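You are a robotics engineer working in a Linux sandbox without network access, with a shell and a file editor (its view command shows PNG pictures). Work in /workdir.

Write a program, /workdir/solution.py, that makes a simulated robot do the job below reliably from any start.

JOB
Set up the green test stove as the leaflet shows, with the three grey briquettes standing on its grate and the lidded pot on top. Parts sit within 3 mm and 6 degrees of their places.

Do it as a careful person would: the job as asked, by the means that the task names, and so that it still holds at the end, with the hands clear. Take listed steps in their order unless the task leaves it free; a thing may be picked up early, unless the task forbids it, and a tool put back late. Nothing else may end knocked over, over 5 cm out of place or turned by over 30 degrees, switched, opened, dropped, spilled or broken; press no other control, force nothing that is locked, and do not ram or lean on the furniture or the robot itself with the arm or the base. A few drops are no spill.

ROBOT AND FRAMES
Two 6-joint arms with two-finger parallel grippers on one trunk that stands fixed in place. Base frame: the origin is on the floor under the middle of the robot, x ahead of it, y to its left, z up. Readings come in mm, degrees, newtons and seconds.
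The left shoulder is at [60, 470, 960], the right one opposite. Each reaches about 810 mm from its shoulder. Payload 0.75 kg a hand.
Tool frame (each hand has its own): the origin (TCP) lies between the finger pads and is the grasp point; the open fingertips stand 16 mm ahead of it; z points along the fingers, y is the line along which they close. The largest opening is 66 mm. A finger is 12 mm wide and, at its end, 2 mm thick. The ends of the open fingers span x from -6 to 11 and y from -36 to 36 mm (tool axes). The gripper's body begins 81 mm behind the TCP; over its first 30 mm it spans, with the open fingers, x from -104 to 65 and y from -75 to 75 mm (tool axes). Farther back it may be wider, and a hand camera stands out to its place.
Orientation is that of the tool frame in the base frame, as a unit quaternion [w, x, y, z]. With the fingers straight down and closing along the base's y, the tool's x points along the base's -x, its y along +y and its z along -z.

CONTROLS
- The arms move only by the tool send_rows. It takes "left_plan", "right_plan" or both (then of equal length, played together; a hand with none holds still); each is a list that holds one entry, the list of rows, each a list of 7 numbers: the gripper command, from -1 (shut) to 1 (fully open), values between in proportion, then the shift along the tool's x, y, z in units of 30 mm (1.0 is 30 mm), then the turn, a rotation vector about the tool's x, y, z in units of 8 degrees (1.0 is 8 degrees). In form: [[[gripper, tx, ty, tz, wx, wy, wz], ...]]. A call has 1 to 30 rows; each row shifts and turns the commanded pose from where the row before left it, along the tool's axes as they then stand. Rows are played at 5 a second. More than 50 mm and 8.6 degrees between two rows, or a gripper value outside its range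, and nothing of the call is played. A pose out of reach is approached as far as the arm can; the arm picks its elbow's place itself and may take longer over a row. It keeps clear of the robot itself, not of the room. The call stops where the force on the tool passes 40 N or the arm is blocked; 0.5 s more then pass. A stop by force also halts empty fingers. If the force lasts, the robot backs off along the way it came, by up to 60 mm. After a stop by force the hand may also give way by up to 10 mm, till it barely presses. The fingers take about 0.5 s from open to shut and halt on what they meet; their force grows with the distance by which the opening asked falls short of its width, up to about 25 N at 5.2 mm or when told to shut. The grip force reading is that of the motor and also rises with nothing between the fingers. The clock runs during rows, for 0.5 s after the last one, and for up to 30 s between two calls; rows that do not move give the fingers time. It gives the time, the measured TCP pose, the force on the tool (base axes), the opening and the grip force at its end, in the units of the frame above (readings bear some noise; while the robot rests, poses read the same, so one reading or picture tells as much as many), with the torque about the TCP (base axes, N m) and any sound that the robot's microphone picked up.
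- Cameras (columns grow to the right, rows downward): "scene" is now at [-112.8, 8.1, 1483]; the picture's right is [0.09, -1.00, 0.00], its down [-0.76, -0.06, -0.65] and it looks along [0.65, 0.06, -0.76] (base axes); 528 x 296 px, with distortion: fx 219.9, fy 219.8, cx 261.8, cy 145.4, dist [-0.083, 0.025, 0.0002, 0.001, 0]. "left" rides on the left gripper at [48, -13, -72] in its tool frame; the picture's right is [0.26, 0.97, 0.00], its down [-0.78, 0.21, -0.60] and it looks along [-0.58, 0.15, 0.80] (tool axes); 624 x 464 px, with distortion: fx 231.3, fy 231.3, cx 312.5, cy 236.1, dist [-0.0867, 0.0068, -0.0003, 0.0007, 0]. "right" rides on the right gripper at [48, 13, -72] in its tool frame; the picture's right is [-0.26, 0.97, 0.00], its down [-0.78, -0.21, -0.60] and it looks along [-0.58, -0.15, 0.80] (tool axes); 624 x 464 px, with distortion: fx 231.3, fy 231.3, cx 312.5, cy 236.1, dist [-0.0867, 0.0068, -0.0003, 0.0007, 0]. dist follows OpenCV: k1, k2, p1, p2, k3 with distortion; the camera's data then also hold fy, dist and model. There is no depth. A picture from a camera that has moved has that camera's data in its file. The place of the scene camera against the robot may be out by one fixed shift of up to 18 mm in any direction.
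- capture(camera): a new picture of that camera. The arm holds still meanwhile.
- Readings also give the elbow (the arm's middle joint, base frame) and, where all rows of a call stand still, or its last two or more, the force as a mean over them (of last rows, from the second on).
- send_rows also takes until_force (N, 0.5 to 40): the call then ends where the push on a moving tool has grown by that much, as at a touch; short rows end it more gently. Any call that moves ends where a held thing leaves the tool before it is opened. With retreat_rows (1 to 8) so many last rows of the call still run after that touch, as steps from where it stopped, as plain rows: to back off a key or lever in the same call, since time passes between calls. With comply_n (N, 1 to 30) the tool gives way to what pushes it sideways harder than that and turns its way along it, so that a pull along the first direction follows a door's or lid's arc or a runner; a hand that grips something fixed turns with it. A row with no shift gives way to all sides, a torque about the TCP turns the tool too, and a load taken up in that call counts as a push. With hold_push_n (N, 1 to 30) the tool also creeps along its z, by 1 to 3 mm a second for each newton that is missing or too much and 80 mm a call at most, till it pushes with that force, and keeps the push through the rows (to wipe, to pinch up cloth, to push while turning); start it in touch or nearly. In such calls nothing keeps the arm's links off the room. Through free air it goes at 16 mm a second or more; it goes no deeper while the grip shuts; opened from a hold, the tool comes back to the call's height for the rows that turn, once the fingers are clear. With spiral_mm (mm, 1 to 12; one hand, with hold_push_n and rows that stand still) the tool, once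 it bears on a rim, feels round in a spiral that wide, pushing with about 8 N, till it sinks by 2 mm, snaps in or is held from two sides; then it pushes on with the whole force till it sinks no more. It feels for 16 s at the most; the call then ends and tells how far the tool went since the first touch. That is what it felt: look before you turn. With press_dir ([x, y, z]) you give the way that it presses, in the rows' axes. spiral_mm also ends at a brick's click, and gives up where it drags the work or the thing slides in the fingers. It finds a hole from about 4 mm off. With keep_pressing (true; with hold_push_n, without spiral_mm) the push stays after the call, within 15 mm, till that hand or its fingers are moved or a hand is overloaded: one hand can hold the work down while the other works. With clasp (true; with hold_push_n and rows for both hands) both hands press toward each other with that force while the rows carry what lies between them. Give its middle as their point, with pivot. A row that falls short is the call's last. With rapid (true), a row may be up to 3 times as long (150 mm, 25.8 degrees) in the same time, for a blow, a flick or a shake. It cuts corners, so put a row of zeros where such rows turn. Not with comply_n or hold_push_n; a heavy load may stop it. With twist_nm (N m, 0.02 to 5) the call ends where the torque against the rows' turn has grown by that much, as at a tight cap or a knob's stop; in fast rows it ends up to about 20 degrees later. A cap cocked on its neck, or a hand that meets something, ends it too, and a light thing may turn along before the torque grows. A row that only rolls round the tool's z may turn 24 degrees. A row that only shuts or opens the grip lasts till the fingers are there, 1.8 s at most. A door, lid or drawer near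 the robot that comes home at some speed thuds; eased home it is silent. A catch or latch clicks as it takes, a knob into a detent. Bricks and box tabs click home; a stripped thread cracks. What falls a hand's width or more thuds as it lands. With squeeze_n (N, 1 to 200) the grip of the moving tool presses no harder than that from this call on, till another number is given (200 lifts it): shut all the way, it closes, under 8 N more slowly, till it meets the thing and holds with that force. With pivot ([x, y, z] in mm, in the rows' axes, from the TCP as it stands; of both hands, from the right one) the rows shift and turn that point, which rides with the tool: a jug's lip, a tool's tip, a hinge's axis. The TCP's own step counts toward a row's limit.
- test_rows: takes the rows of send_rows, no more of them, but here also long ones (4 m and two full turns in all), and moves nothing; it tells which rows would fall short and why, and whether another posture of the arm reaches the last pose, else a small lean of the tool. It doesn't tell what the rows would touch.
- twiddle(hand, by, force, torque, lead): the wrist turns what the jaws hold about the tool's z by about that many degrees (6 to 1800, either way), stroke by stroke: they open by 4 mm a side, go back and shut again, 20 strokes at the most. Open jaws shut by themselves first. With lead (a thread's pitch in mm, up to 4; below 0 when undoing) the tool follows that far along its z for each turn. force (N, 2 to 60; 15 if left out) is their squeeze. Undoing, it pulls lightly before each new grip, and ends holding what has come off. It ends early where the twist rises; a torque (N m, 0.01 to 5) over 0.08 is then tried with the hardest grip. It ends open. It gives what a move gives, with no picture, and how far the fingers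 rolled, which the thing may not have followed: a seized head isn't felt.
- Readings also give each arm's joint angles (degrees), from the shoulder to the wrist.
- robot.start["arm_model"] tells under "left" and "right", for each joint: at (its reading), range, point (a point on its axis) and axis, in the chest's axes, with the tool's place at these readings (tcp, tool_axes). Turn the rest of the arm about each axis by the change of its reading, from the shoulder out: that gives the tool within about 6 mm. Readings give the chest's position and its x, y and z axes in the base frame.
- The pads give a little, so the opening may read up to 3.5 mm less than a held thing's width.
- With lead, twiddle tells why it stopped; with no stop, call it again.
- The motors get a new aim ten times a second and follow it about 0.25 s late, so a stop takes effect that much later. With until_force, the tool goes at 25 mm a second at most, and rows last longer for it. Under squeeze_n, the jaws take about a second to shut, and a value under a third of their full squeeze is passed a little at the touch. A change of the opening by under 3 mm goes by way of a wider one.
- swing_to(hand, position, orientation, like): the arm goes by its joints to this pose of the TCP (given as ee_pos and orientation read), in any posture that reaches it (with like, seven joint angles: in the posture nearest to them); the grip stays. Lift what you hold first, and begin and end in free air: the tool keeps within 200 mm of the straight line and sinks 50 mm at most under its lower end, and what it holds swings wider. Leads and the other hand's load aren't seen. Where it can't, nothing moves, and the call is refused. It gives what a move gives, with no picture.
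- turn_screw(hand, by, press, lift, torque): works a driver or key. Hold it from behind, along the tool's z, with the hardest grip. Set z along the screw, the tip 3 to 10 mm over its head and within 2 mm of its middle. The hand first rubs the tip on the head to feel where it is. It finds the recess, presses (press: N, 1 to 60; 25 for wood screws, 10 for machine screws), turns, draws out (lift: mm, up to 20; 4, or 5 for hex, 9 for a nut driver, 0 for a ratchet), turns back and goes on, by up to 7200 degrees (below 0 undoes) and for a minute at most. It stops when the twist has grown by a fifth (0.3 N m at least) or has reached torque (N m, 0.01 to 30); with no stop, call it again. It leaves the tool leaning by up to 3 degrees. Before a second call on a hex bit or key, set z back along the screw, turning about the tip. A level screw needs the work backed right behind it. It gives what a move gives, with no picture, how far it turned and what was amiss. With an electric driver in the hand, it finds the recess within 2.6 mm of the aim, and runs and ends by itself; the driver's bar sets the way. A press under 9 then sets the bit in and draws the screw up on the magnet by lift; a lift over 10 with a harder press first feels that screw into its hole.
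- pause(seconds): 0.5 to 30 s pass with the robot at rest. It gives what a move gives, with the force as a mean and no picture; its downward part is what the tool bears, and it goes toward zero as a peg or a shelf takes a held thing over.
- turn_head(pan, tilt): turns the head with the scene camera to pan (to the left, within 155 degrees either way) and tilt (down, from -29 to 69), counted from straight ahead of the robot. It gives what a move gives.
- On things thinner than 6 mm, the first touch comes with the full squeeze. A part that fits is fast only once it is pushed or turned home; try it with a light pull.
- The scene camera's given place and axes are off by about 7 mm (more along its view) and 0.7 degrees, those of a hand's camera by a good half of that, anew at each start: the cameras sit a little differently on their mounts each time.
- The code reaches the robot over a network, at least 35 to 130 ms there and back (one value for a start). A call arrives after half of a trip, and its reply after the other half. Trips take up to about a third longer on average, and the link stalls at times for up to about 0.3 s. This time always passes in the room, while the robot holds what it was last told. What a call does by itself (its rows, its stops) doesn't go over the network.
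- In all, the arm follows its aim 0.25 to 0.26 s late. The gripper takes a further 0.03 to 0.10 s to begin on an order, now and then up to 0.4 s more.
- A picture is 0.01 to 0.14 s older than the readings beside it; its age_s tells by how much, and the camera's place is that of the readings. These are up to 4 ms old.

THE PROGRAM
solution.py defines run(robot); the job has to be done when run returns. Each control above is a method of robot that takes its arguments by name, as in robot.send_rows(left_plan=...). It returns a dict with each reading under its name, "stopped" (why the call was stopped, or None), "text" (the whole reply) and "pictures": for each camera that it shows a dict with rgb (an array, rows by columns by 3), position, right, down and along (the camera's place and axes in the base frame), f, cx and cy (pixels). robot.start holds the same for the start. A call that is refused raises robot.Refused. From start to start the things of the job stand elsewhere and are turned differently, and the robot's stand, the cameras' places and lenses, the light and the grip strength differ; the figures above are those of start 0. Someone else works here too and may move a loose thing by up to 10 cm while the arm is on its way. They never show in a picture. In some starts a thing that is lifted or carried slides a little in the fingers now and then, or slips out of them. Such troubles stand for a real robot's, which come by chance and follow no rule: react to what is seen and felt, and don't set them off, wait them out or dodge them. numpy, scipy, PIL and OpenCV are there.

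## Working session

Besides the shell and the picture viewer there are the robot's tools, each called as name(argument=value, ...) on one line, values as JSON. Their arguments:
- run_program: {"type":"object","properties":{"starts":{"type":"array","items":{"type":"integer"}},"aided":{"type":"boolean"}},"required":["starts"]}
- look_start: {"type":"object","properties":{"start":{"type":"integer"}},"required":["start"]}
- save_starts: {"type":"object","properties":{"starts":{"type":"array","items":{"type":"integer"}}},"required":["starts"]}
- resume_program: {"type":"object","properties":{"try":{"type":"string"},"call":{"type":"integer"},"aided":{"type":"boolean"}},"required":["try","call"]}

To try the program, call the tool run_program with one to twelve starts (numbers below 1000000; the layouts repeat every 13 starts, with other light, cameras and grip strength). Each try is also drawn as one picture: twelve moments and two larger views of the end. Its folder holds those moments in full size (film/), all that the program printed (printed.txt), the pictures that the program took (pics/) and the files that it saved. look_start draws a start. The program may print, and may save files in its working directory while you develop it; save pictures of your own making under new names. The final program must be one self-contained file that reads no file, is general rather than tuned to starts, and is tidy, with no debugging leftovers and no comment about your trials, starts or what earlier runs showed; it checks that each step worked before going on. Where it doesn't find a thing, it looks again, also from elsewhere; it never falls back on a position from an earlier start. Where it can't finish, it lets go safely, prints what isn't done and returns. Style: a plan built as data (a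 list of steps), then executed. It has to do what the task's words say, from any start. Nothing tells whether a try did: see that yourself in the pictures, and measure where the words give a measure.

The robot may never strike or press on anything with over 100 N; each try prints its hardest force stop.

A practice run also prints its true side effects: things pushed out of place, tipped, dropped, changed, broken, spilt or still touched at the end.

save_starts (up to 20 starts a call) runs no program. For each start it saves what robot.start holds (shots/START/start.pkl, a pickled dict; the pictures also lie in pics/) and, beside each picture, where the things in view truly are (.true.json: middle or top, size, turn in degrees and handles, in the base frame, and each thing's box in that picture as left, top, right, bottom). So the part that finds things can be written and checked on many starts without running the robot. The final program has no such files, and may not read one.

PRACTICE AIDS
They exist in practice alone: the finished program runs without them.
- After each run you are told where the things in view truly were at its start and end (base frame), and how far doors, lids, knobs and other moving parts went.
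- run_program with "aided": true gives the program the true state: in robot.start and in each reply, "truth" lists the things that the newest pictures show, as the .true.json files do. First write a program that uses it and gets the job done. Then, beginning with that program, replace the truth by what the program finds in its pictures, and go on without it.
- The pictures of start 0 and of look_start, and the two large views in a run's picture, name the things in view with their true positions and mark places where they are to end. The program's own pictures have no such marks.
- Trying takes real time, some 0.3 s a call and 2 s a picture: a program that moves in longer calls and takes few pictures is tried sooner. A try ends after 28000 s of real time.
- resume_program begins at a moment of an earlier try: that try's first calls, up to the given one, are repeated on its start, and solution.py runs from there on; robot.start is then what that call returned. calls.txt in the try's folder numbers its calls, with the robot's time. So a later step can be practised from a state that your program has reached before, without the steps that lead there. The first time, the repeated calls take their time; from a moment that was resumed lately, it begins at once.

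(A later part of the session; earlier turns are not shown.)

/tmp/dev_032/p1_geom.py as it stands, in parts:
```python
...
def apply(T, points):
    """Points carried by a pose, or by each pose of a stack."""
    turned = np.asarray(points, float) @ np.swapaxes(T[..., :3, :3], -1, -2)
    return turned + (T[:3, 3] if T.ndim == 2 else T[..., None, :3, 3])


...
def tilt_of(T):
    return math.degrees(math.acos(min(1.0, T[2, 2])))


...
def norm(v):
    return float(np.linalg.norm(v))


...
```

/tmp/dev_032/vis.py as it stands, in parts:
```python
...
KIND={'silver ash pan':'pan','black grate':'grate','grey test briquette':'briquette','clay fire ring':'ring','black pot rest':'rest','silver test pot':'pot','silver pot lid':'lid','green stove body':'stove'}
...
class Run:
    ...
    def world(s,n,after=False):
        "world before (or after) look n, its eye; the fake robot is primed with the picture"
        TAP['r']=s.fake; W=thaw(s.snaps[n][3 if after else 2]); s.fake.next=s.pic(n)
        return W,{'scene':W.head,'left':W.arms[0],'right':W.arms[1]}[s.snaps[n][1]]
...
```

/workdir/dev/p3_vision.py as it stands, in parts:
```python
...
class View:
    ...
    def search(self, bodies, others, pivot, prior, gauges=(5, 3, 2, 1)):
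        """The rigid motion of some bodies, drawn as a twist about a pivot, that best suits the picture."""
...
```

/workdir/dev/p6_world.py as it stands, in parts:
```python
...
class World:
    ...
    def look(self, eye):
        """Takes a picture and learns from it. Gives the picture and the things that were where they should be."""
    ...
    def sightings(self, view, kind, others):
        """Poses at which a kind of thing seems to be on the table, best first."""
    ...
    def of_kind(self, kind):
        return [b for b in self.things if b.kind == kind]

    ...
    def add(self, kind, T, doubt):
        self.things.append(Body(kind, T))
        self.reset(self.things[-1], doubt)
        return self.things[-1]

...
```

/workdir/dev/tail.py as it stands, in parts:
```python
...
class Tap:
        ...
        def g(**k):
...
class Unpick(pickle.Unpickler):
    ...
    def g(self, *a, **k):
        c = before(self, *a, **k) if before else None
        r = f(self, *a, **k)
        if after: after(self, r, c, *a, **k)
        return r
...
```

```bash
cd /workdir && cat dev/show.py; cat dev/t13.py; sed -n 76,148p dev/p3_vision.py
```

```text
# show.py run size cols n[:kind,kind][r] ...   overlays of the belief after a look (r: raw crop, no dots)
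exec(open('dev/vis.py').read())
R=Run(sys.argv[1]); size=int(sys.argv[2]); ims=[]
for a in sys.argv[4:]:
    raw=a.endswith('!'); n,_,k=a.rstrip('!').partition(':'); W,v=R.view(int(n)); B=[b for b in W.things if not k or b.kind in k.split(',') or 'held' in k and b.held]
    ims.append(label(overlay(v,B,W.things,size=size,whole=not k,flip=R.snaps[int(n)][1]!='scene',dots=not raw),a))
sheet(ims,int(sys.argv[3]))
exec(open('dev/vis.py').read())
R=Run(sys.argv[1])
for n in map(int,sys.argv[3:]):
    W,e=R.world(n); W.upset.add(sys.argv[2]); v=W.look(e)[0]; tr=[t for t in R.snaps[n][4] if sys.argv[2] in t['name']]
    for t in tr:
        if t['foot_top_z'][0]>760 or norm(np.subtract(t['centre'],v.T[:3,3]))>330: continue
        others=[b for b in W.things if not(b.kind==sys.argv[2] and norm(apply(b.T,(0,0,20))-t['centre'])<40)]
        t0=time.time(); g=W.guesses(v,sys.argv[2],t['centre'][0]-3,t['centre'][1]+3,others)
        print(n,'true tilt',t['tilt'],'d %.0f'%norm(np.subtract(t['centre'],v.T[:3,3])),' '.join('%.0f:%.2f'%(tilt_of(T),s) for s,T in g),'%.1fs'%(time.time()-t0))
    def shows(self, rays):
        return (self.sample(self.free, rays) > 0.99) & (np.linalg.norm(rays, axis=-1) < self.widest)

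    def distance(self, body):
        return norm(body.T[:3, 3] - self.T[:3, 3])

    def plain(self, body):
        """Whether a body that was just rated is in plain view."""
        middle = self.rays(apply(body.T, [[(0, 0, 25)]]))
        return body.seen > 40 and norm(middle) < 1.1 and self.shows(middle).all()

    def silhouette(self, mesh, T, margin):
        mask = np.zeros(self.free.shape, np.uint8)
        borders = np.linspace(mesh.quads, np.roll(mesh.quads, -1, 1), 5).transpose(1, 2, 0, 3).reshape(-1, 20, 3)
        for border in self.pixels(self.rays(apply(T, borders))):
            cv2.fillPoly(mask, [np.round(border).astype(np.int32)], 1)
        return cv2.dilate(mask, np.ones((2 * margin + 1,) * 2)) > 0

    def colours(self):
        """For each family of colours, where the picture has it."""
        red, green, blue = np.moveaxis(self.blurred(0.7) + 8, 2, 0)
        warmth, blueness = np.log(red / green), np.log(blue / green)
        table = (warmth > 0.8) & (blueness < 0.2)
        light = np.maximum(red, green) / (np.median(red[table]) if table.any() else 200)
        leafy = (warmth < -0.18) & (blueness < -0.05)
        return {"table": table, "green": leafy, "dark": (warmth < 0.6) & (light < 0.62) & (blueness < 0.45) & ~leafy,
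                "pale": (np.abs(warmth) < 0.3) & (np.abs(blueness) < 0.3) & (light > 0.55) & ~leafy,
                "clay": (warmth > 0.25) & (warmth < 0.8) & (blueness < -0.1) & (light > 0.4)}

    def across(self, points, ahead):
        """The rays to edge points and the unit normals of the edges in the picture."""
        rays = self.rays(points)
        return rays, unit(self.rays(ahead) - rays)[..., ::-1] * (1, -1)

    def edges(self, bodies, others=(), count=520, anywhere=False, telling=False):
        """The visible edges of some bodies, given the others that may hide them or lie behind."""
        if not bodies:
            return []
        everything = list(dict.fromkeys([*bodies, *others]))
        quads = np.concatenate([apply(inv(self.T) @ b.T, b.mesh.quads) for b in everything])
        paint = np.concatenate([b.mesh.colours * (0.5 + 0.5 * np.maximum(b.mesh.normals @ b.T[2, :3], -0.3))[:, None]
                                for b in everything] + [[TABLE]])
        found = []
        for body in bodies:
            eye = apply(inv(body.T), self.T[:3, 3])
            spacing = 2.0 / self.f[0]
            points, runs, tells = body.mesh.outline(eye, spacing)
            if telling:
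                points, runs = np.r_[points[:1], points[tells]], np.r_[runs[:1], runs[tells]]
            elif len(points) > count:
                points, runs, _ = body.mesh.outline(eye, spacing * len(points) / count)
            rays, normals = self.across(apply(body.T, points), apply(body.T, points + 0.2 * runs))
            keep = np.linalg.norm(rays, axis=1) < self.widest if anywhere else self.shows(rays[None])[0]
            edge = Edges(body, points[:0], runs[:0], points[:0], np.zeros(0))
            if keep.any():
                side = 1.2 * normals[keep] / self.f[0]
                face, depth = cast(quads, np.concatenate([rays[keep], rays[keep] + side, rays[keep] - side]))
                face, depth = face.reshape(3, -1), depth.reshape(3, -1)
                change = paint[face[1]] - paint[face[2]]
                contrast = np.linalg.norm(change, axis=1) / (paint[face[1]] + paint[face[2]] + 40).mean(1)
                good = (depth[0] > apply(inv(self.T) @ body.T, points[keep])[:, 2] - 0.8) & (contrast > 0.12)
                keep[keep] = good
                vague = np.maximum(0.3 * (face[1:] < 0), 0.8 * (paint[face[1:]].sum(2) == 0)).max(0, initial=body.mesh.gloss)
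                edge = Edges(body, points[keep], runs[keep], unit(change[good]), vague[good])
            found.append(edge)
        return found

    def measure(self, edge, reach):
        """Looks up to reach pixels across each edge point: the rays found, the normals and the weights."""
        rays, normals = self.across(apply(edge.body.T, edge.points), apply(edge.body.T, edge.points + 0.2 * edge.runs))
        steps = np.arange(-reach - 1.5, reach + 1.6, 0.5)
        probes = rays[:, None] + normals[:, None] * (steps / self.f[0])[:, None]
        colours = self.sample(self.blurred(0.7), probes)
```

```bash
cd /workdir && python3 dev/show.py 037_start79 520 2 44! 67! && cat > dev/t15.py <<'EOF'
# t15 run kind look...: sightings with scores vs truth
exec(open('dev/vis.py').read())
R=Run(sys.argv[1]); kind=sys.argv[2]
for n in map(int,sys.argv[3:]):
    W,e=R.world(n); W.upset.add(kind); v=W.look(e)[0]; g=W.guesses
    print(n,e.side,'truth',[(t['centre'],t['tilt']) for t in R.snaps[n][4] if KIND.get(t['name'])==kind],'known',[b.T[:2,3].round() for b in W.of_kind(kind)])
    def spy(view,kind,x,y,others):
        r=g(view,kind,x,y,others); print('   blob %.0f %.0f'%(x,y),' '.join('%s/%.0f:%.2f'%(apply(T,(0,0,25))[:2].round(),tilt_of(T),s) for s,T in r)); return r
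    W.guesses=spy; W.sightings(v,kind,W.things)
EOF
OMP_NUM_THREADS=1 python3 dev/t15.py 037_start79 briquette 44
```

```text
44 right truth [([468.0, -232.0, 783.0], 0), ([377.0, -74.0, 767.0], 90), ([480.0, -294.0, 783.0], 0)] known [array([ 478., -231.]), array([ 491., -292.])]
   blob 380 -75 [367. -74.]/0:0.15 [381. -69.]/90:0.44
   blob 555 -335 [ 550. -350.]/0:0.18 [ 510. -307.]/90:0.45
   blob 635 715 [645. 721.]/0:0.07 [621. 730.]/90:0.06
   blob 675 785 [680. 798.]/0:0.16 [657. 797.]/90:0.21
   blob 265 -160 [ 258. -144.]/0:0.08 [ 236. -173.]/90:0.16
   blob 650 745 [661. 756.]/0:0.09 [633. 792.]/90:0.11
   blob 390 -105 [383. -91.]/0:0.11 [384. -81.]/90:0.12
   blob 260 -125 [ 257. -125.]/0:0.12 [ 235. -141.]/90:0.12
   blob 260 -90 [257. -85.]/0:0.15 [236. -92.]/90:0.11
   blob 360 -50 [368. -73.]/0:0.14 [381. -69.]/90:0.40
   blob 685 815 [680. 797.]/0:0.16 [658. 803.]/90:0.24
   blob 260 -55 [256. -53.]/0:0.11 [235. -58.]/90:0.09
   blob 605 705 [599. 700.]/0:0.05 [617. 714.]/90:0.07
```

View /workdir/pics/m.png

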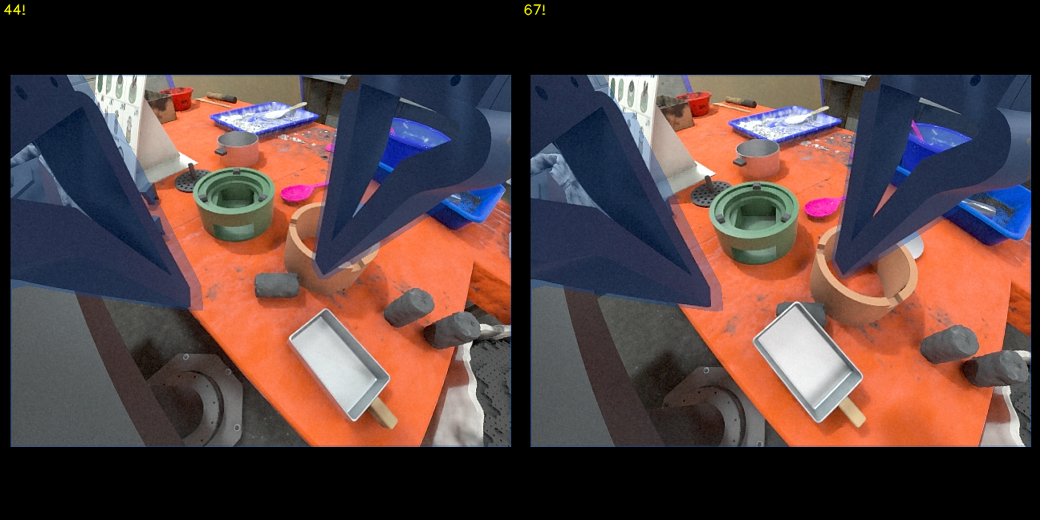

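```bash
cd /workdir && cat > dev/f.sh <<'EOF'
#!/bin/bash
# f.sh run from to [width]
awk -v a=$2 -v b=$3 '$1>=a && $1<=b' /workdir/runs/$1*/diag.txt | grep -v "jaws\|weight\|  aim\|STOPPED\|again$\|charcoal\|starch" | sed 's/  */ /g; s/| slid \[[^]]*\]//' | cut -c1-${4:-130}
EOF
chmod +x dev/f.sh; echo 80; dev/f.sh 037_start80 608 640; echo 81; dev/f.sh 037_start81 292 345; echo 85;  dev/f.sh 037_start85 360 382 | head -14; echo 88; dev/f.sh 037_start88 370 433 | head -40
```

```text
80
 611 1090 look left st50 pa61 li94
 613 1094 look left st63 ri87 pa75 LI80 po66 br49 re45!  tilt 0.4 true 0
 615 1094 DROP lid
 615 1094 TROUBLE the lid slipped out
 618 1103 REGAIN lid [461.9 108.9 957.9]
 622 1108 TRUTH silver pot lid [1144.0, 825.0, 18.0] -147.0 tilt 0
 622 1108 look left st63 ri84 pa100 li69 po84 re65 re94
 622 1108 PICK lid [465.3 107.4 952.4] left pitch 20 w 22 cost 1.4 to goal
 626 1114 look left li53 po92
 628 1116 look left li36! po92
 635 1127 REGAIN lid [465.1 107.7 952.2]
 639 1132 look left st55 ri83 pa95 li65 po85 re80 re94
 639 1132 PICK lid [465.2 107.7 952.1] left pitch 20 w 22 cost 1.6 to goal
81
 295 572 look right ri74 br93 br89
 297 576 look right ri79 li90 BR96 br95  tilt 0.3 true 0
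 299 576 DROP briquette
 299 576 TROUBLE the briquette slipped out
 302 586 REGAIN briquette [395. 78.1 806.3]
 307 602 TRUTH grey test briquette [172.0, -135.0, 63.0] 0.0 tilt 90
 307 602 look left st86 le100 ri99 li90 po73 br45! re88 re65 pa92 gr64 br78
 314 622 look right st92 ri83 li96 po78 br42! re92 pa81 gr88 br89
 319 639 look left st87 ri97 li93 po68 br47 re85 re57 pa96 gr50 br65
 319 639 PICK briquette [394.2 78. 806.2] left pitch 0 w 35 cost 1.0 to goal
 323 647 look left st87 ri81 li95 po73 br39! re81 re79 pa91 gr79 br73
 325 650 look left st83 ri80 li80 po71 br31! re81 pa91 gr89 br82
 332 662 REGAIN briquette [394.2 78. 806.2]
 336 669 look left st85 le100 ri100 li90 po74 br45 re89 re74 pa96 gr62 br75
 341 686 look right st94 ri83 li95 po81 br40! re94 pa83 gr82 br87
 345 704 look left st85 ri98 li93 po67 br46 re87 re66 pa96 gr61 br73
 345 704 PICK briquette [393.9 78.3 805.9] left pitch 0 w 35 cost 1.1 to goal
85
 363 713 look left st76 ri78 pa68 br85
 365 717 look left st77 ri95 li96 po71 gr74 br62 br73 pa78 BR85  tilt 0.1 true 0
 367 717 DROP briquette
 367 717 TROUBLE the briquette slipped out
 370 725 REGAIN briquette [431.6 100.7 750. ]
 374 730 TRUTH grey test briquette [366.0, 9.0, 783.0] 8.0 tilt 0
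 374 730 look left st80 ri90 po75 gr66 br88 re80 br84 pa95 br26!
 379 748 look right st74 ri91 po79 gr96 br68 re78 re90 br82 pa45 br50
 379 748 TROUBLE no way was found to move the briquette
 380 763 TROUBLE no way was found to move the briquette
 380 763 TROUBLE no way was found to move the briquette
 380 763 TROUBLE no way was found to move the briquette
 380 763 TROUBLE no way was found to move the briquette
 380 763 TROUBLE no way was found to move the briquette
88
 376 996 look left st85 ri94 po60 br86
 378 996 DROP briquette
 378 996 TROUBLE the briquette slipped out
 381 1003 REGAIN briquette [394.1 -84.8 750. ]
 381 1003 FORGET briquette [394.1 -84.8 750. ] 0.86 221
 385 1018 look right st84 ri92 gr80 br83
 385 1018 found br(395,-83,0) missing ('briquette',)
 391 1039 look left st79 ri93 pa100 gr46 br80
 391 1039 STANCE 0 -> 0
 391 1039 PICK briquette [394.7 -82. 750. ] left pitch 30 w 35 cost 3.6 to goal
 395 1046 look left st68 ri84 li92 br84
 397 1052 look left ri95 li91 br76
 404 1064 look left ri88 br76
 406 1068 look left st35! ri86 li91 BR84  tilt 0.1 true 1
 408 1077 look left st85 li83 po88 gr62 re74 re85 re85 br71 BR85  tilt 0.3 true 1 off [-0.4 -1.2 78.1]
 410 1082 look left st85 li79 po100 gr64 re68 re88 re81 br82 BR75  tilt 0.3 true 1 off [-0.7 -1.4 41. ]
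 412 1086 look left st88 li74 po82 gr69 re74 re80 re83 br83 BR72  tilt 0.2 true 0 off [ 0.6 0.2 15.4]
 416 1093 look left st90 li66 gr65 re84 re94 re83 br71 BR71  tilt 0.1 true 0 off [-1. -0.5 -0.5]
 416 1093 insert briquette True [-1. -0.5 -0.5]
 418 1096 look left st87 li72 po90 gr66 re83 re93 re75 br78 BR72  tilt 0.2 true 0 off [0.3 0.2 0.2]
 422 1102 look left st89 li78 po89 gr65 re64 re90 re84 br93 br77
 422 1102 PUT briquette [ 0.8 -0. 0.1] true [ 0.3 -0.5 0. ] tilt 0 fwd/left bel [-0.7 -0.3] true [-0.3 -0.1]
 422 1102 MEASURE br [-1.5 -0. ] true [-1. 1.2] br [-0.3 -0.6] true [-0.2 -0.2]
 426 1114 look left st83 le100 ri99 pa75 li93 po85 gr67 br82 br73
 426 1114 sees br [-1.4 0.1] true [-1. 1.2] br [-0.3 -0.5] true [-0.2 -0.2]
 430 1133 look right st84 ri82 pa70 li92 po94 gr83 re78 re99 re94 br76 br71
 430 1133 sees br [-1.4 -0. ] true [-1. 1.2] br [-0.4 -0.5] true [-0.2 -0.2]
 430 1133 MEASURED ok
 430 1133 STEP stand the third briquette on the grate
 431 1138 TROUBLE not found: briquette
 431 1138 TROUBLE not found: briquette
 431 1138 TROUBLE not found: briquette
 431 1138 TROUBLE not found: briquette
 431 1138 TROUBLE not found: briquette
 431 1138 TROUBLE not found: briquette
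 431 1138 TROUBLE not found: briquette
 431 1138 TROUBLE not found: briquette
 431 1138 TROUBLE not found: briquette
 431 1138 TROUBLE not found: briquette
 431 1138 TROUBLE not found: briquette
```

```bash
cd /workdir && grep -n "TROUBLE\|TRUTH grey\|STOPPED" runs/032_start53/diag.txt | head -5 | cut -c1-150; grep -h -B1 -A1 "slipped out" runs/02[38]_*/diag.txt runs/03[2456]_*/diag.txt | grep STOPPED | cut -c1-60; echo; for r in 023 028 032 036; do cat runs/${r}_*/diag.txt | grep PICK | awk '{print $4}' ; done | sort | uniq -c; python3 - <<'EOF'
import glob,re,numpy as np
# slides seen: per pick the largest slid
for d in sorted(glob.glob('/workdir/runs/0[23][23686]_*')):
    try: L=open(d+'/diag.txt').read().split('\n')
    except OSError: continue
    o=[]; cur=None
    for l in L:
        w=l.split()
        if len(w)>3 and w[2]=='PICK': cur=[w[3],0,0]; o.append(cur)
        m=re.search(r'slid \[([^\]]*)\]',l)
        if m and cur: v=np.array(m.group(1).split(),float); cur[1]=max(cur[1],np.linalg.norm(v[:3]),np.linalg.norm(v[3:]))
        if 'slipped out' in l and cur: cur[2]=1
    s=' '.join('%s%s'%(k[:2],'!' if x else '%.0f'%v) for k,v,x in o if x or v>2.5)
    if s: print(d[-11:],s,end=' | ')
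EOF
```

```text
27:  54  135 TRUTH grey test briquette [312.0, 219.0, 18.0] -7.0 tilt 90
32:  58  146 TRUTH grey test briquette [906.0, 147.0, 18.0] 173.0 tilt 90
57:  95  213 STOPPED stopped in row 5 (right hand): the force on the tool passed its limit at 40 [101, 60]
58:  95  213 TROUBLE the right arm stopped in row 5 (right hand): the force on the tool passed its limit at 40 N (the readings are from after the stop
70: 109  241 STOPPED stopped in row 4 (right hand): the force on the tool passed its limit at 40 [101, 58]
 101  195 STOPPED stopped in row 10 (left hand): the held th
 408  704 STOPPED stopped in row 12 (left hand): the held th
 466  822 STOPPED stopped in row 29 (left hand): the held th
 545  952 STOPPED stopped in row 13 (right hand): the held t
 584 1011 STOPPED stopped in row 13 (left hand): the held th
 100  212 STOPPED stopped in row 17 (right hand): the held t
 467  810 STOPPED stopped in row 9 (left hand): the held thi
 435  798 STOPPED stopped in row 13 (left hand): the held th
 269  529 STOPPED stopped in row 10 (right hand): the held t
 389  739 STOPPED stopped in row 11 (left hand): the held th
  67  157 STOPPED stopped in row 13 (right hand): the held t

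    245 briquette
     58 grate
     49 lid
     69 pan
     59 pot
    169 rest
     90 ring
023_start26 br4 br6 | 023_start27 gr6 br4 ri6 ri3 ri5 | 023_start28 ri4 re3 | 023_start29 ri3 re9 po4 | 023_start30 ri3 re5 re3 po5 li3 | 023_start31 pa3 pa3 ri5 | 023_start32 ri3 re5 | 023_start33 pa3 gr! gr4 ri5 po5 | 023_start34 ri9 | 023_start35 ri3 re7 | 023_start36 gr3 ri6 ri8 po3 | 023_start38 re7 po5 | 028_start40 pa5 gr7 ri5 re3 | 028_start41 re11 re4 po6 li6 | 028_start42 pa3 pa5 ri8 ri8 re3 | 028_start43 pa4 ri6 re! re21 | 028_start44 re5 re! po! li! | 028_start45 gr6 | 028_start46 re4 re4 | 028_start47 pa4 | 028_start48 re! | 028_start50 po3 | 028_start51 re3 | 032_start52 pa! pa5 br4 | 032_start54 ri3 re4 re5 | 032_start56 br3 ri! re10 re6 re3 po3 | 032_start57 pa5 br3 li5 | 032_start58 re4 | 032_start59 ri13 re! re10 re5 | 032_start60 pa3 ri12 re3 po14 po7 | 032_start62 po3 | 032_start63 pa3 | 032_start64 pa5 ri7 re8 | 036_start65 ri! ri4 re3 re! re3 | 036_start66 ri5 li! | 036_start67 ri7 po3 | 036_start68 pa! gr4 | 036_start69 ri4 ri4 re3 po6 | 036_start70 pa3 ri5 re9 po3 | 036_start71 re3 re5 | 036_start72 br3 | 036_start73 ri3 po3 | 036_start74 re3 | 036_start76 po9 | 036_start77 ri7 | 
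```

```bash
cd /workdir && sed -n 6,36p runs/032_start53/diag.txt | cut -c1-170; grep -h -B12 "row 29 (left\|row 17 (right" runs/028_start44/diag.txt runs/032_start52/diag.txt | cut -c1-150
```

```text
  13   54 STEP slide the ash pan into the door
  19   75   sure stove -45
  19   75   sure pot 6
  19   75   look left st87 ri96 pa79 li95 po80 gr78 br82
  19   75 PICK briquette [320.  -69.8 749.9] right pitch 10 w 35 cost 0.4 to [270.  20. 750.]
  25   99   jaws 54 -> 54.0
  26   99   look right st88 ri87 pa89 br88 br83 br65
  28  102   sure ring 31
  28  102   look right st89 ri84 pa82 br89 br79
  34  111   jaws 0 -> 33.9
  35  111   look right st81 ri70 pa86 br95 br92
  36  114   weight briquette 3.4
  37  114   look right st87 ri88 pa84 BR93 br76 br79 | slid [-0. -0. -0.  0. -0.  0.] tilt 0.2 true 0
  39  117   look right st82 ri80 pa62 li88 gr90 BR89 | slid [-0. -0.  0.  0. -0.  0.] tilt 0.1 true 0 off [-1.3  1.4 86.1]
  41  120   look right st94 ri92 pa75 gr93 BR90 | slid [-0. -0.  0.  0. -0.  0.] tilt 0.2 true 0 off [ 1.4  2.1 47.3]
  43  122   look right st94 ri91 po71 gr91 BR94 | slid [-0. -0. -0.  0. -0.  0.] tilt 0.1 true 0 off [ 1.4  1.4 17.4]
  48  129     aim [-0.  0.  2.] at [-0.3 -0.1  2.8] q [40. 78.]
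  49  130     aim [-0.  -0.  -2.5] at [-1.4 -0.  -0.4] q [41. 78.]
  50  130   look right st86 ri88 po84 gr90 BR96 | slid [-0.  -0.  -0.   0.1 -0.   0. ] tilt 0.2 true 0 off [-0.7  0.9  0.1]
  50  130   insert table True [-0.7  0.9  0.1]
  52  133   jaws 45 -> 44.8
  54  135 TRUTH grey test briquette [312.0, 219.0, 18.0] -7.0 tilt 90
  54  135   look right st88 ri84 pa65 gr90 br19! re95 re86
  54  135 FORGET briquette [269.3  20.9 750. ] 0.19 255
  54  135 PUT briquette [1.1 0.  0. ] 
  54  135   again
  58  146 TRUTH grey test briquette [906.0, 147.0, 18.0] 173.0 tilt 90
  58  146   look scene st80 le82 ri73 pa91 li89 po91 gr97 br100 br91 re91 re91 re91
  60  150   look scene st84 le82 ri81 pa90 li87 po88 gr98 br91 br100 re91 re87 re91
  60  150   found br(522,-317,151,lying) missing ()
  60  150 PICK pan [ 348.3 -206.3  750. ] right pitch 20 w 13 cost 2.7 to goal
 448  778 STEP set the pot on the rests
 448  778 PICK pot [621.3 288.5 750.3] left pitch 10 w 2 cost 4.9 to goal
 452  790   jaws 25 -> 24.8
 453  790   look left st58 ri89 po78 re63
 455  792   look left st65 po68
 458  798   jaws 0 -> 1.4
 459  798   look left st77 po77
 460  801   weight pot 4.2
 461  801   look left st62 ri89 PO12! re59 | slid [ 0. -0.  0. -0.  0. -0.] tilt 0.2 true 5
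 464  811   look left st53 le89 ri62 PO10! gr6! br0! re53 | slid [-0. -0.  0.  0. -0.  0.] tilt 0.3 true 6 off [-1.1  1.2 45. ]
 464  811 TROUBLE the pot is not where it was
 464  811   again
 466  822 STOPPED stopped in row 29 (left hand): the held thing left the tool; the commanded  [122, 100]
--
  81  178 PUT pan [1.2 0.2 0.3] 
  81  178   again
  81  178 PICK pan [354.4 -98.9 750.2] right pitch 20 w 13 cost 2.8 to goal
  84  185   jaws 66 -> 66.0
  85  185   look right st87 ri92 pa77 br76 re82 re76
  88  193   jaws 30 -> 30.0
  89  193   look right st83 ri85 pa78 li80 br93 re91
  91  196   look right st87 ri87 pa82 re89
  96  203   jaws 0 -> 13.3
  97  203   look right st68 ri82 pa67
  98  207   weight pan 1.6
  99  207   look right ri86 PA11! li79 br88 | slid [ 0. -0. -0. -0. -0. -0.] tilt 0.5 true 33
 100  212 STOPPED stopped in row 17 (right hand): the held thing left the tool; the commanded [101, 104]
```

```bash
cd /workdir && dev/f.sh 037_start82 480 957 110 | grep -v "look\|sure\|sees" | uniq -f2 | head -90
```

```text
 483 989 FORGET rest [ 407.5 -330. 762.9] 0.12 107
 483 989 TROUBLE the rest is not where it was
 487 1010 found re(372,10,117) missing ()
 487 1010 PICK rest [372.4 10. 750. ] left pitch 10 w 16 cost 0.6 to [380. 40. 750.]
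 492 1032 TROUBLE the rest lies otherwise than planned for
 493 1034 PICK rest [374.3 8.6 749.9] right pitch 10 w 16 cost 0.6 to [375. -35. 750.]
 520 1086 insert table True [ 0.1 -0.6 -0.7]
 524 1092 TRUTH black pot rest [353.0, -38.0, 770.0] 30.0 tilt 0
 524 1092 PUT rest [ 0.4 -0.2 0.6] 
 524 1092 PICK rest [375.4 -35.1 749.8] right pitch 0 w 16 cost 0.5 to [395. -55. 750.]
 538 1117 TROUBLE the rest slipped out
 541 1121 REGAIN rest [395.3 -54. 750. ]
 541 1121 FORGET rest [395.3 -54. 750. ] 0.73 226
 548 1139 TRUTH black pot rest [-243.0, -445.0, 20.0] 111.0 tilt 0
 548 1139 found re(670,-460,133,lying) missing ()
 548 1139 PICK ring [ 554.9 -153.8 750.7] right pitch 0 w 10 cost 41.8 to [395. -80. 750.]
 576 1197 insert table True [ 0.5 -0.6 1.7]
 580 1203 TRUTH clay fire ring [374.0, -83.0, 787.0] 60.0 tilt 0
 580 1203 PUT ring [0.2 0.8 0.1] 
 580 1203 PICK ring [395.2 -80. 750.8] right pitch 0 w 10 cost 34.1 to [390. -55. 750.]
 606 1241 insert table True [ 0.2 -1.3 1. ]
 610 1246 TRUTH clay fire ring [368.0, -59.0, 788.0] 121.0 tilt 0
 610 1246 PUT ring [1.2 0.7 0.7] 
 610 1246 PICK ring [390.1 -56.2 750.7] left pitch 30 w 10 cost 28.3 to goal
 627 1286 DROP ring
 627 1286 TROUBLE the ring slipped out
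 630 1296 REGAIN ring [390.9 -59.2 750. ]
 630 1296 FORGET ring [390.9 -59.2 750. ] 0.90 177
 635 1308 TRUTH clay fire ring [388.0, -69.0, 787.0] 117.0 tilt 0
 635 1308 found ri(409,-64,117) missing ()
 637 1312 PICK ring [409.5 -64. 750.3] right pitch 0 w 10 cost 22.2 to [390. -60. 750.]
 664 1366 insert table True [-0.3 -1.6 0.8]
 668 1372 TRUTH clay fire ring [370.0, -65.0, 788.0] 60.0 tilt 0
 668 1372 PUT ring [1.4 0.4 0.2] 
 668 1372 PICK ring [390.9 -61.1 750.4] left pitch 30 w 10 cost 17.0 to goal
 683 1402 TRUTH clay fire ring [368.0, -63.0, 788.0] 62.0 tilt 0
 698 1429 insert ring False [ 0.7 -1. 6.4]
 707 1442 insert ring False [1.1 0. 6.4]
 714 1454 insert ring False [ 0.3 -0.5 6.4]
 721 1463 insert ring True [0.7 0.2 0.7]
 725 1469 TRUTH clay fire ring [501.0, 49.0, 849.0] 75.0 tilt 0
 725 1469 PUT ring [0.1 0.2 0.4] true [ 1.4 -0.5 0. ] tilt 0 fwd/left bel [-0. -0.1] true [-1.1 -0.9]
 725 1469 STEP set the first pot rest in its notch
 730 1486 STANCE 81 -> 81
 730 1486 PICK rest [380.6 176.4 749.5] left pitch 30 w 38 cost 8.7 to goal
 736 1504 FORGET rest [380.6 176.3 749.5] 0.24 177
 736 1504 found re(383,179,127) missing ()
 736 1504 TROUBLE the rest is not where it was
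 742 1536 STANCE 0 -> 0
 742 1536 PICK rest [380.4 175.6 749.9] left pitch 30 w 38 cost 9.0 to goal
 757 1566 DROP rest
 757 1566 TROUBLE the rest slipped out
 760 1574 REGAIN rest [380.7 174.9 750. ]
 760 1574 FORGET rest [380.7 174.9 750. ] 0.82 208
 764 1583 found re(384,175,128) missing ()
 768 1610 STANCE 0 -> 0
 768 1610 PICK rest [380.8 174.3 749.9] left pitch 30 w 38 cost 10.1 to goal
 798 1670 insert rest True [ 0.5 -3.3 -1.4]
 812 1695 insert rest True [ 1.2 -2. 0.4]
 818 1704 TRUTH black pot rest [543.0, 94.0, 885.0] -136.0 tilt 0
 818 1704 PUT rest [ 0.7 -0.3 0.9] true [ 0.8 -0.3 1. ] tilt 0 fwd/left bel [-0.7 -0.2] true [-0.7 -0.3]
 818 1704 REGAIN rest [566. 97.6 865.9]
 822 1711 STEP set the second pot rest in its notch
 823 1714 PICK rest [441.3 199.9 749.6] left pitch 10 w 16 cost 4.0 to goal
 839 1736 DROP rest
 839 1736 TROUBLE the rest slipped out
 842 1746 REGAIN rest [461.3 135.5 750. ]
 842 1746 FORGET rest [461.3 135.5 750. ] 0.80 253
 846 1751 TRUTH black pot rest [473.0, 112.0, 8.0] 49.0 tilt 90
 864 1823 found re(734,732,-119,lying) missing ()
 864 1823 PICK rest [ 664.2 -452.5 762.9] right pitch 30 w 16 cost 9.7 to [375. -30. 750.]
 868 1837 FORGET rest [ 662.3 -452.4 762.9] 0.24 138
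 868 1837 TROUBLE the rest is not where it was
 892 1933 found re(688,-475,134,lying) missing ()
 895 1956 STANCE 81 -> 81
 895 1956 PICK rest [ 688.1 -475.4 762.9] right pitch 40 w 16 cost 10.1 to [375. -30. 750.]
 899 1968 TROUBLE the rest is not where it was
 900 1970 REGAIN rest [ 688.1 -475.4 762.9]
 900 1970 FORGET rest [ 688.1 -475.4 762.9] 0.40 198
 925 2076 found re(688,-479,134,lying) missing ()
 928 2097 STANCE 81 -> 81
 928 2097 PICK rest [ 688.3 -479.5 762.9] right pitch 30 w 16 cost 10.6 to [375. -30. 750.]
 932 2109 TROUBLE the rest is not where it was
 933 2111 REGAIN rest [ 686.8 -480.4 762.9]
 933 2111 FORGET rest [ 686.8 -480.4 762.9] 0.46 134
 955 2191 found re(773,810,-120,lying) missing ()
 955 2191 TROUBLE no way was found to move the rest
 956 2223 TROUBLE could not set the second pot rest in its notch
 957 2259 END 5042 s real, 2094 s cpu
```

```bash
cd /workdir && dev/f.sh 037_start86 560 990 110 | grep -v "look\|sure\|sees" | uniq -f2 | head -90; echo;  dev/f.sh 037_start87 1 640 110 | grep "rest\|re(" | grep -v "look\|sure\|sees" | uniq -f2 | head -40
```

```text
 572 1131 insert rest False [ 0.8 -12.4 26.7]
 583 1149 insert rest False [ 1.8 -10.9 20. ]
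 586 1152 TRUTH clay fire ring [496.0, 155.0, 858.0] -44.0 tilt 8
 586 1152 TROUBLE the ring is not where it was
 586 1152 STEP set the fire ring on the keys
 587 1155 REGAIN ring [513.5 163.7 813.1]
 591 1170 TRUTH black pot rest [542.0, 191.0, 885.0] 45.0 tilt 0
 591 1170 STEP set the first pot rest in its notch
 606 1205 insert rest False [ 3. -9.4 29.4]
 613 1217 insert rest False [ 2.5 -10.1 30.6]
 621 1230 insert rest False [ 0.8 -7.5 36.5]
 632 1248 TROUBLE the left arm stopped in row 6 (left hand): the force on the tool passed its limit at 40 N (t
 632 1248 insert rest False [ 2. -8.2 37.9]
 644 1268 insert rest False [ 5.1 -9.5 31.1]
 645 1269 TROUBLE the rest does not go in
 645 1269 STEP set the fire ring on the keys
 646 1272 REGAIN ring [513.6 162.2 812.9]
 650 1286 STEP set the first pot rest in its notch
 669 1327 insert table True [ 0.1 5.6 -5.2]
 673 1333 TRUTH black pot rest [366.0, 353.0, 770.0] 63.0 tilt 0
 673 1333 PUT rest [ 7.4 -0.3 3.1] 
 673 1333 PICK rest [408.3 301.5 749.9] left pitch 30 w 16 cost 6.6 to goal
 702 1388 insert rest False [ 9.1 -8.4 35.3]
 713 1406 insert rest False [ 4.7 -9. 31.5]
 722 1421 insert rest False [ 1. -5.8 28.9]
 730 1432 insert rest False [ 3.3 -6.7 29.2]
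 738 1444 insert rest False [ 3.7 -10.3 29.7]
 739 1446 TROUBLE the rest does not go in
 739 1446 STEP set the fire ring on the keys
 740 1448 REGAIN ring [515.2 163.6 813.1]
 745 1465 STEP set the first pot rest in its notch
 765 1505 insert table True [-0.7 -0.3 -0.5]
 769 1509 TRUTH black pot rest [430.0, 344.0, 770.0] -120.0 tilt 0
 769 1509 PUT rest [ 1.7 -0.1 0.2] 
 769 1509 PICK rest [444.1 358.6 749.9] left pitch 30 w 16 cost 7.0 to goal
 784 1531 DROP rest
 784 1531 TROUBLE the rest slipped out
 787 1538 REGAIN rest [444.4 359.3 750. ]
 787 1538 FORGET rest [444.4 359.3 750. ] 0.99 261
 791 1546 TRUTH black pot rest [418.0, 311.0, 758.0] -150.0 tilt 90
 791 1546 found re(421,342,30,lying) missing ()
 793 1561 STANCE 90 -> 90
 793 1561 PICK rest [378.5 367.5 749.6] left pitch 40 w 16 cost 7.3 to goal
 806 1580 TROUBLE the rest slipped out
 809 1584 REGAIN rest [378.9 365.3 750. ]
 809 1584 FORGET rest [378.9 365.3 750. ] 0.86 250
 813 1592 TRUTH black pot rest [364.0, 356.0, 770.0] 61.0 tilt 0
 813 1592 found re(377,369,62) missing ()
 815 1604 STANCE 0 -> 0
 815 1604 PICK rest [378. 369.6 750. ] left pitch 20 w 16 cost 7.4 to goal
 840 1650 insert rest False [ 7.8 -9.4 34.6]
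 851 1668 insert rest False [-0.1 -9.4 28.8]
 853 1670 TROUBLE the rest is not where it was
 871 1708 insert table True [-5.1 -0.5 3.1]
 875 1713 TRUTH black pot rest [510.0, 278.0, 770.0] -149.0 tilt 0
 875 1713 PUT rest [ 6.5 -0.3 0.7] 
 875 1713 PICK rest [524.3 291.8 749.7] left pitch 20 w 38 cost 8.4 to goal
 904 1765 insert rest False [ 1.6 -12.2 34.7]
 910 1773 TROUBLE the rest is not where it was
 927 1806 insert table True [ 0.7 -0.5 0. ]
 931 1811 TRUTH black pot rest [636.0, 267.0, 770.0] -119.0 tilt 0
 931 1811 PUT rest [ 1.5 -0.6 1.3] 
 931 1811 PICK rest [651.5 280.1 749.4] left pitch 20 w 38 cost 9.9 to goal
 957 1857 insert rest False [ 4.3 -11.3 30.7]
 959 1858 TROUBLE the rest is not where it was
 976 1890 insert table True [-2.9 -0.8 -3.1]
 980 1895 TRUTH black pot rest [559.0, 253.0, 758.0] -180.0 tilt 90
 980 1895 FORGET rest [577.1 264.2 750. ] 0.22 199
 980 1895 PUT rest [3. 0. 0.3] 
 980 1895 TROUBLE could not set the first pot rest in its notch
 982 1905 END 3286 s real, 298 s cpu

 21 84 PICK rest [299.3 -33.2 749.9] right pitch 10 w 16 cost 0.7 to [300. 40. 750.]
 41 123 DROP rest
 41 123 TROUBLE the rest slipped out
 44 131 REGAIN rest [299.4 23.7 750. ]
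 44 131 FORGET rest [299.4 23.7 750. ] 0.90 258
 48 137 TRUTH black pot rest [706.0, -460.0, 8.0] -38.0 tilt 90
 92 326 found re(631,-352,134,lying) missing ()
 249 610 FORGET rest [ 621.3 -366.5 762.9] 0.21 114
 249 610 TROUBLE the rest is not where it was
 259 648 found re(544,-334,46) missing ()
 283 700 FORGET rest [ 544.5 -333.7 750. ] 0.18 147
 331 862 found re(246,225,90) missing ()
 470 1127 FORGET rest [245.1 256.8 750. ] 0.13 106
 470 1127 TROUBLE the rest is not where it was
 512 1314 STEP set the first pot rest in its notch
 512 1314 PICK rest [298. 130.1 749.6] left pitch 20 w 16 cost 4.5 to goal
 526 1356 DROP rest
 526 1356 TROUBLE the rest slipped out
 529 1363 REGAIN rest [299.5 129. 750. ]
 529 1363 FORGET rest [299.5 129. 750. ] 0.89 254
 534 1380 found re(300,132,5) missing ('rest',)
 536 1391 PICK rest [299.4 131.3 749.8] left pitch 10 w 16 cost 4.5 to goal
 553 1446 DROP rest
 553 1446 TROUBLE the rest slipped out
 556 1454 REGAIN rest [299.6 128.9 750. ]
 556 1454 FORGET rest [299.6 128.9 750. ] 0.89 91
 561 1473 found re(299,130,5) missing ('rest',)
 563 1485 PICK rest [298.8 130.1 749.9] left pitch 30 w 16 cost 5.3 to goal
 591 1579 insert rest True [ 0.7 0.5 -1.9]
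 595 1584 PUT rest [ 0.8 -0.4 0.2] true [ 2.4 -0.3 0. ] tilt 0 fwd/left bel [-0.7 -0.3] true [-1.7 -1.7]
 595 1584 REGAIN rest [482.1 144.3 866.1]
 599 1598 STEP set the second pot rest in its notch
 600 1610 PICK rest [304.3 272.8 749.7] left pitch 0 w 16 cost 1.4 to goal
 625 1700 insert rest True [-0.5 1. -2.4]
 629 1706 PUT rest [ 1.1 -0. 0.6] true [ 0.7 -0.3 1. ] tilt 0 fwd/left bel [ 0.4 -1.1] true [-0.2 -0.7]
 629 1706 STEP set the third pot rest in its notch
 629 1706 TROUBLE not found: rest
 629 1706 TROUBLE could not set the third pot rest in its notch
```

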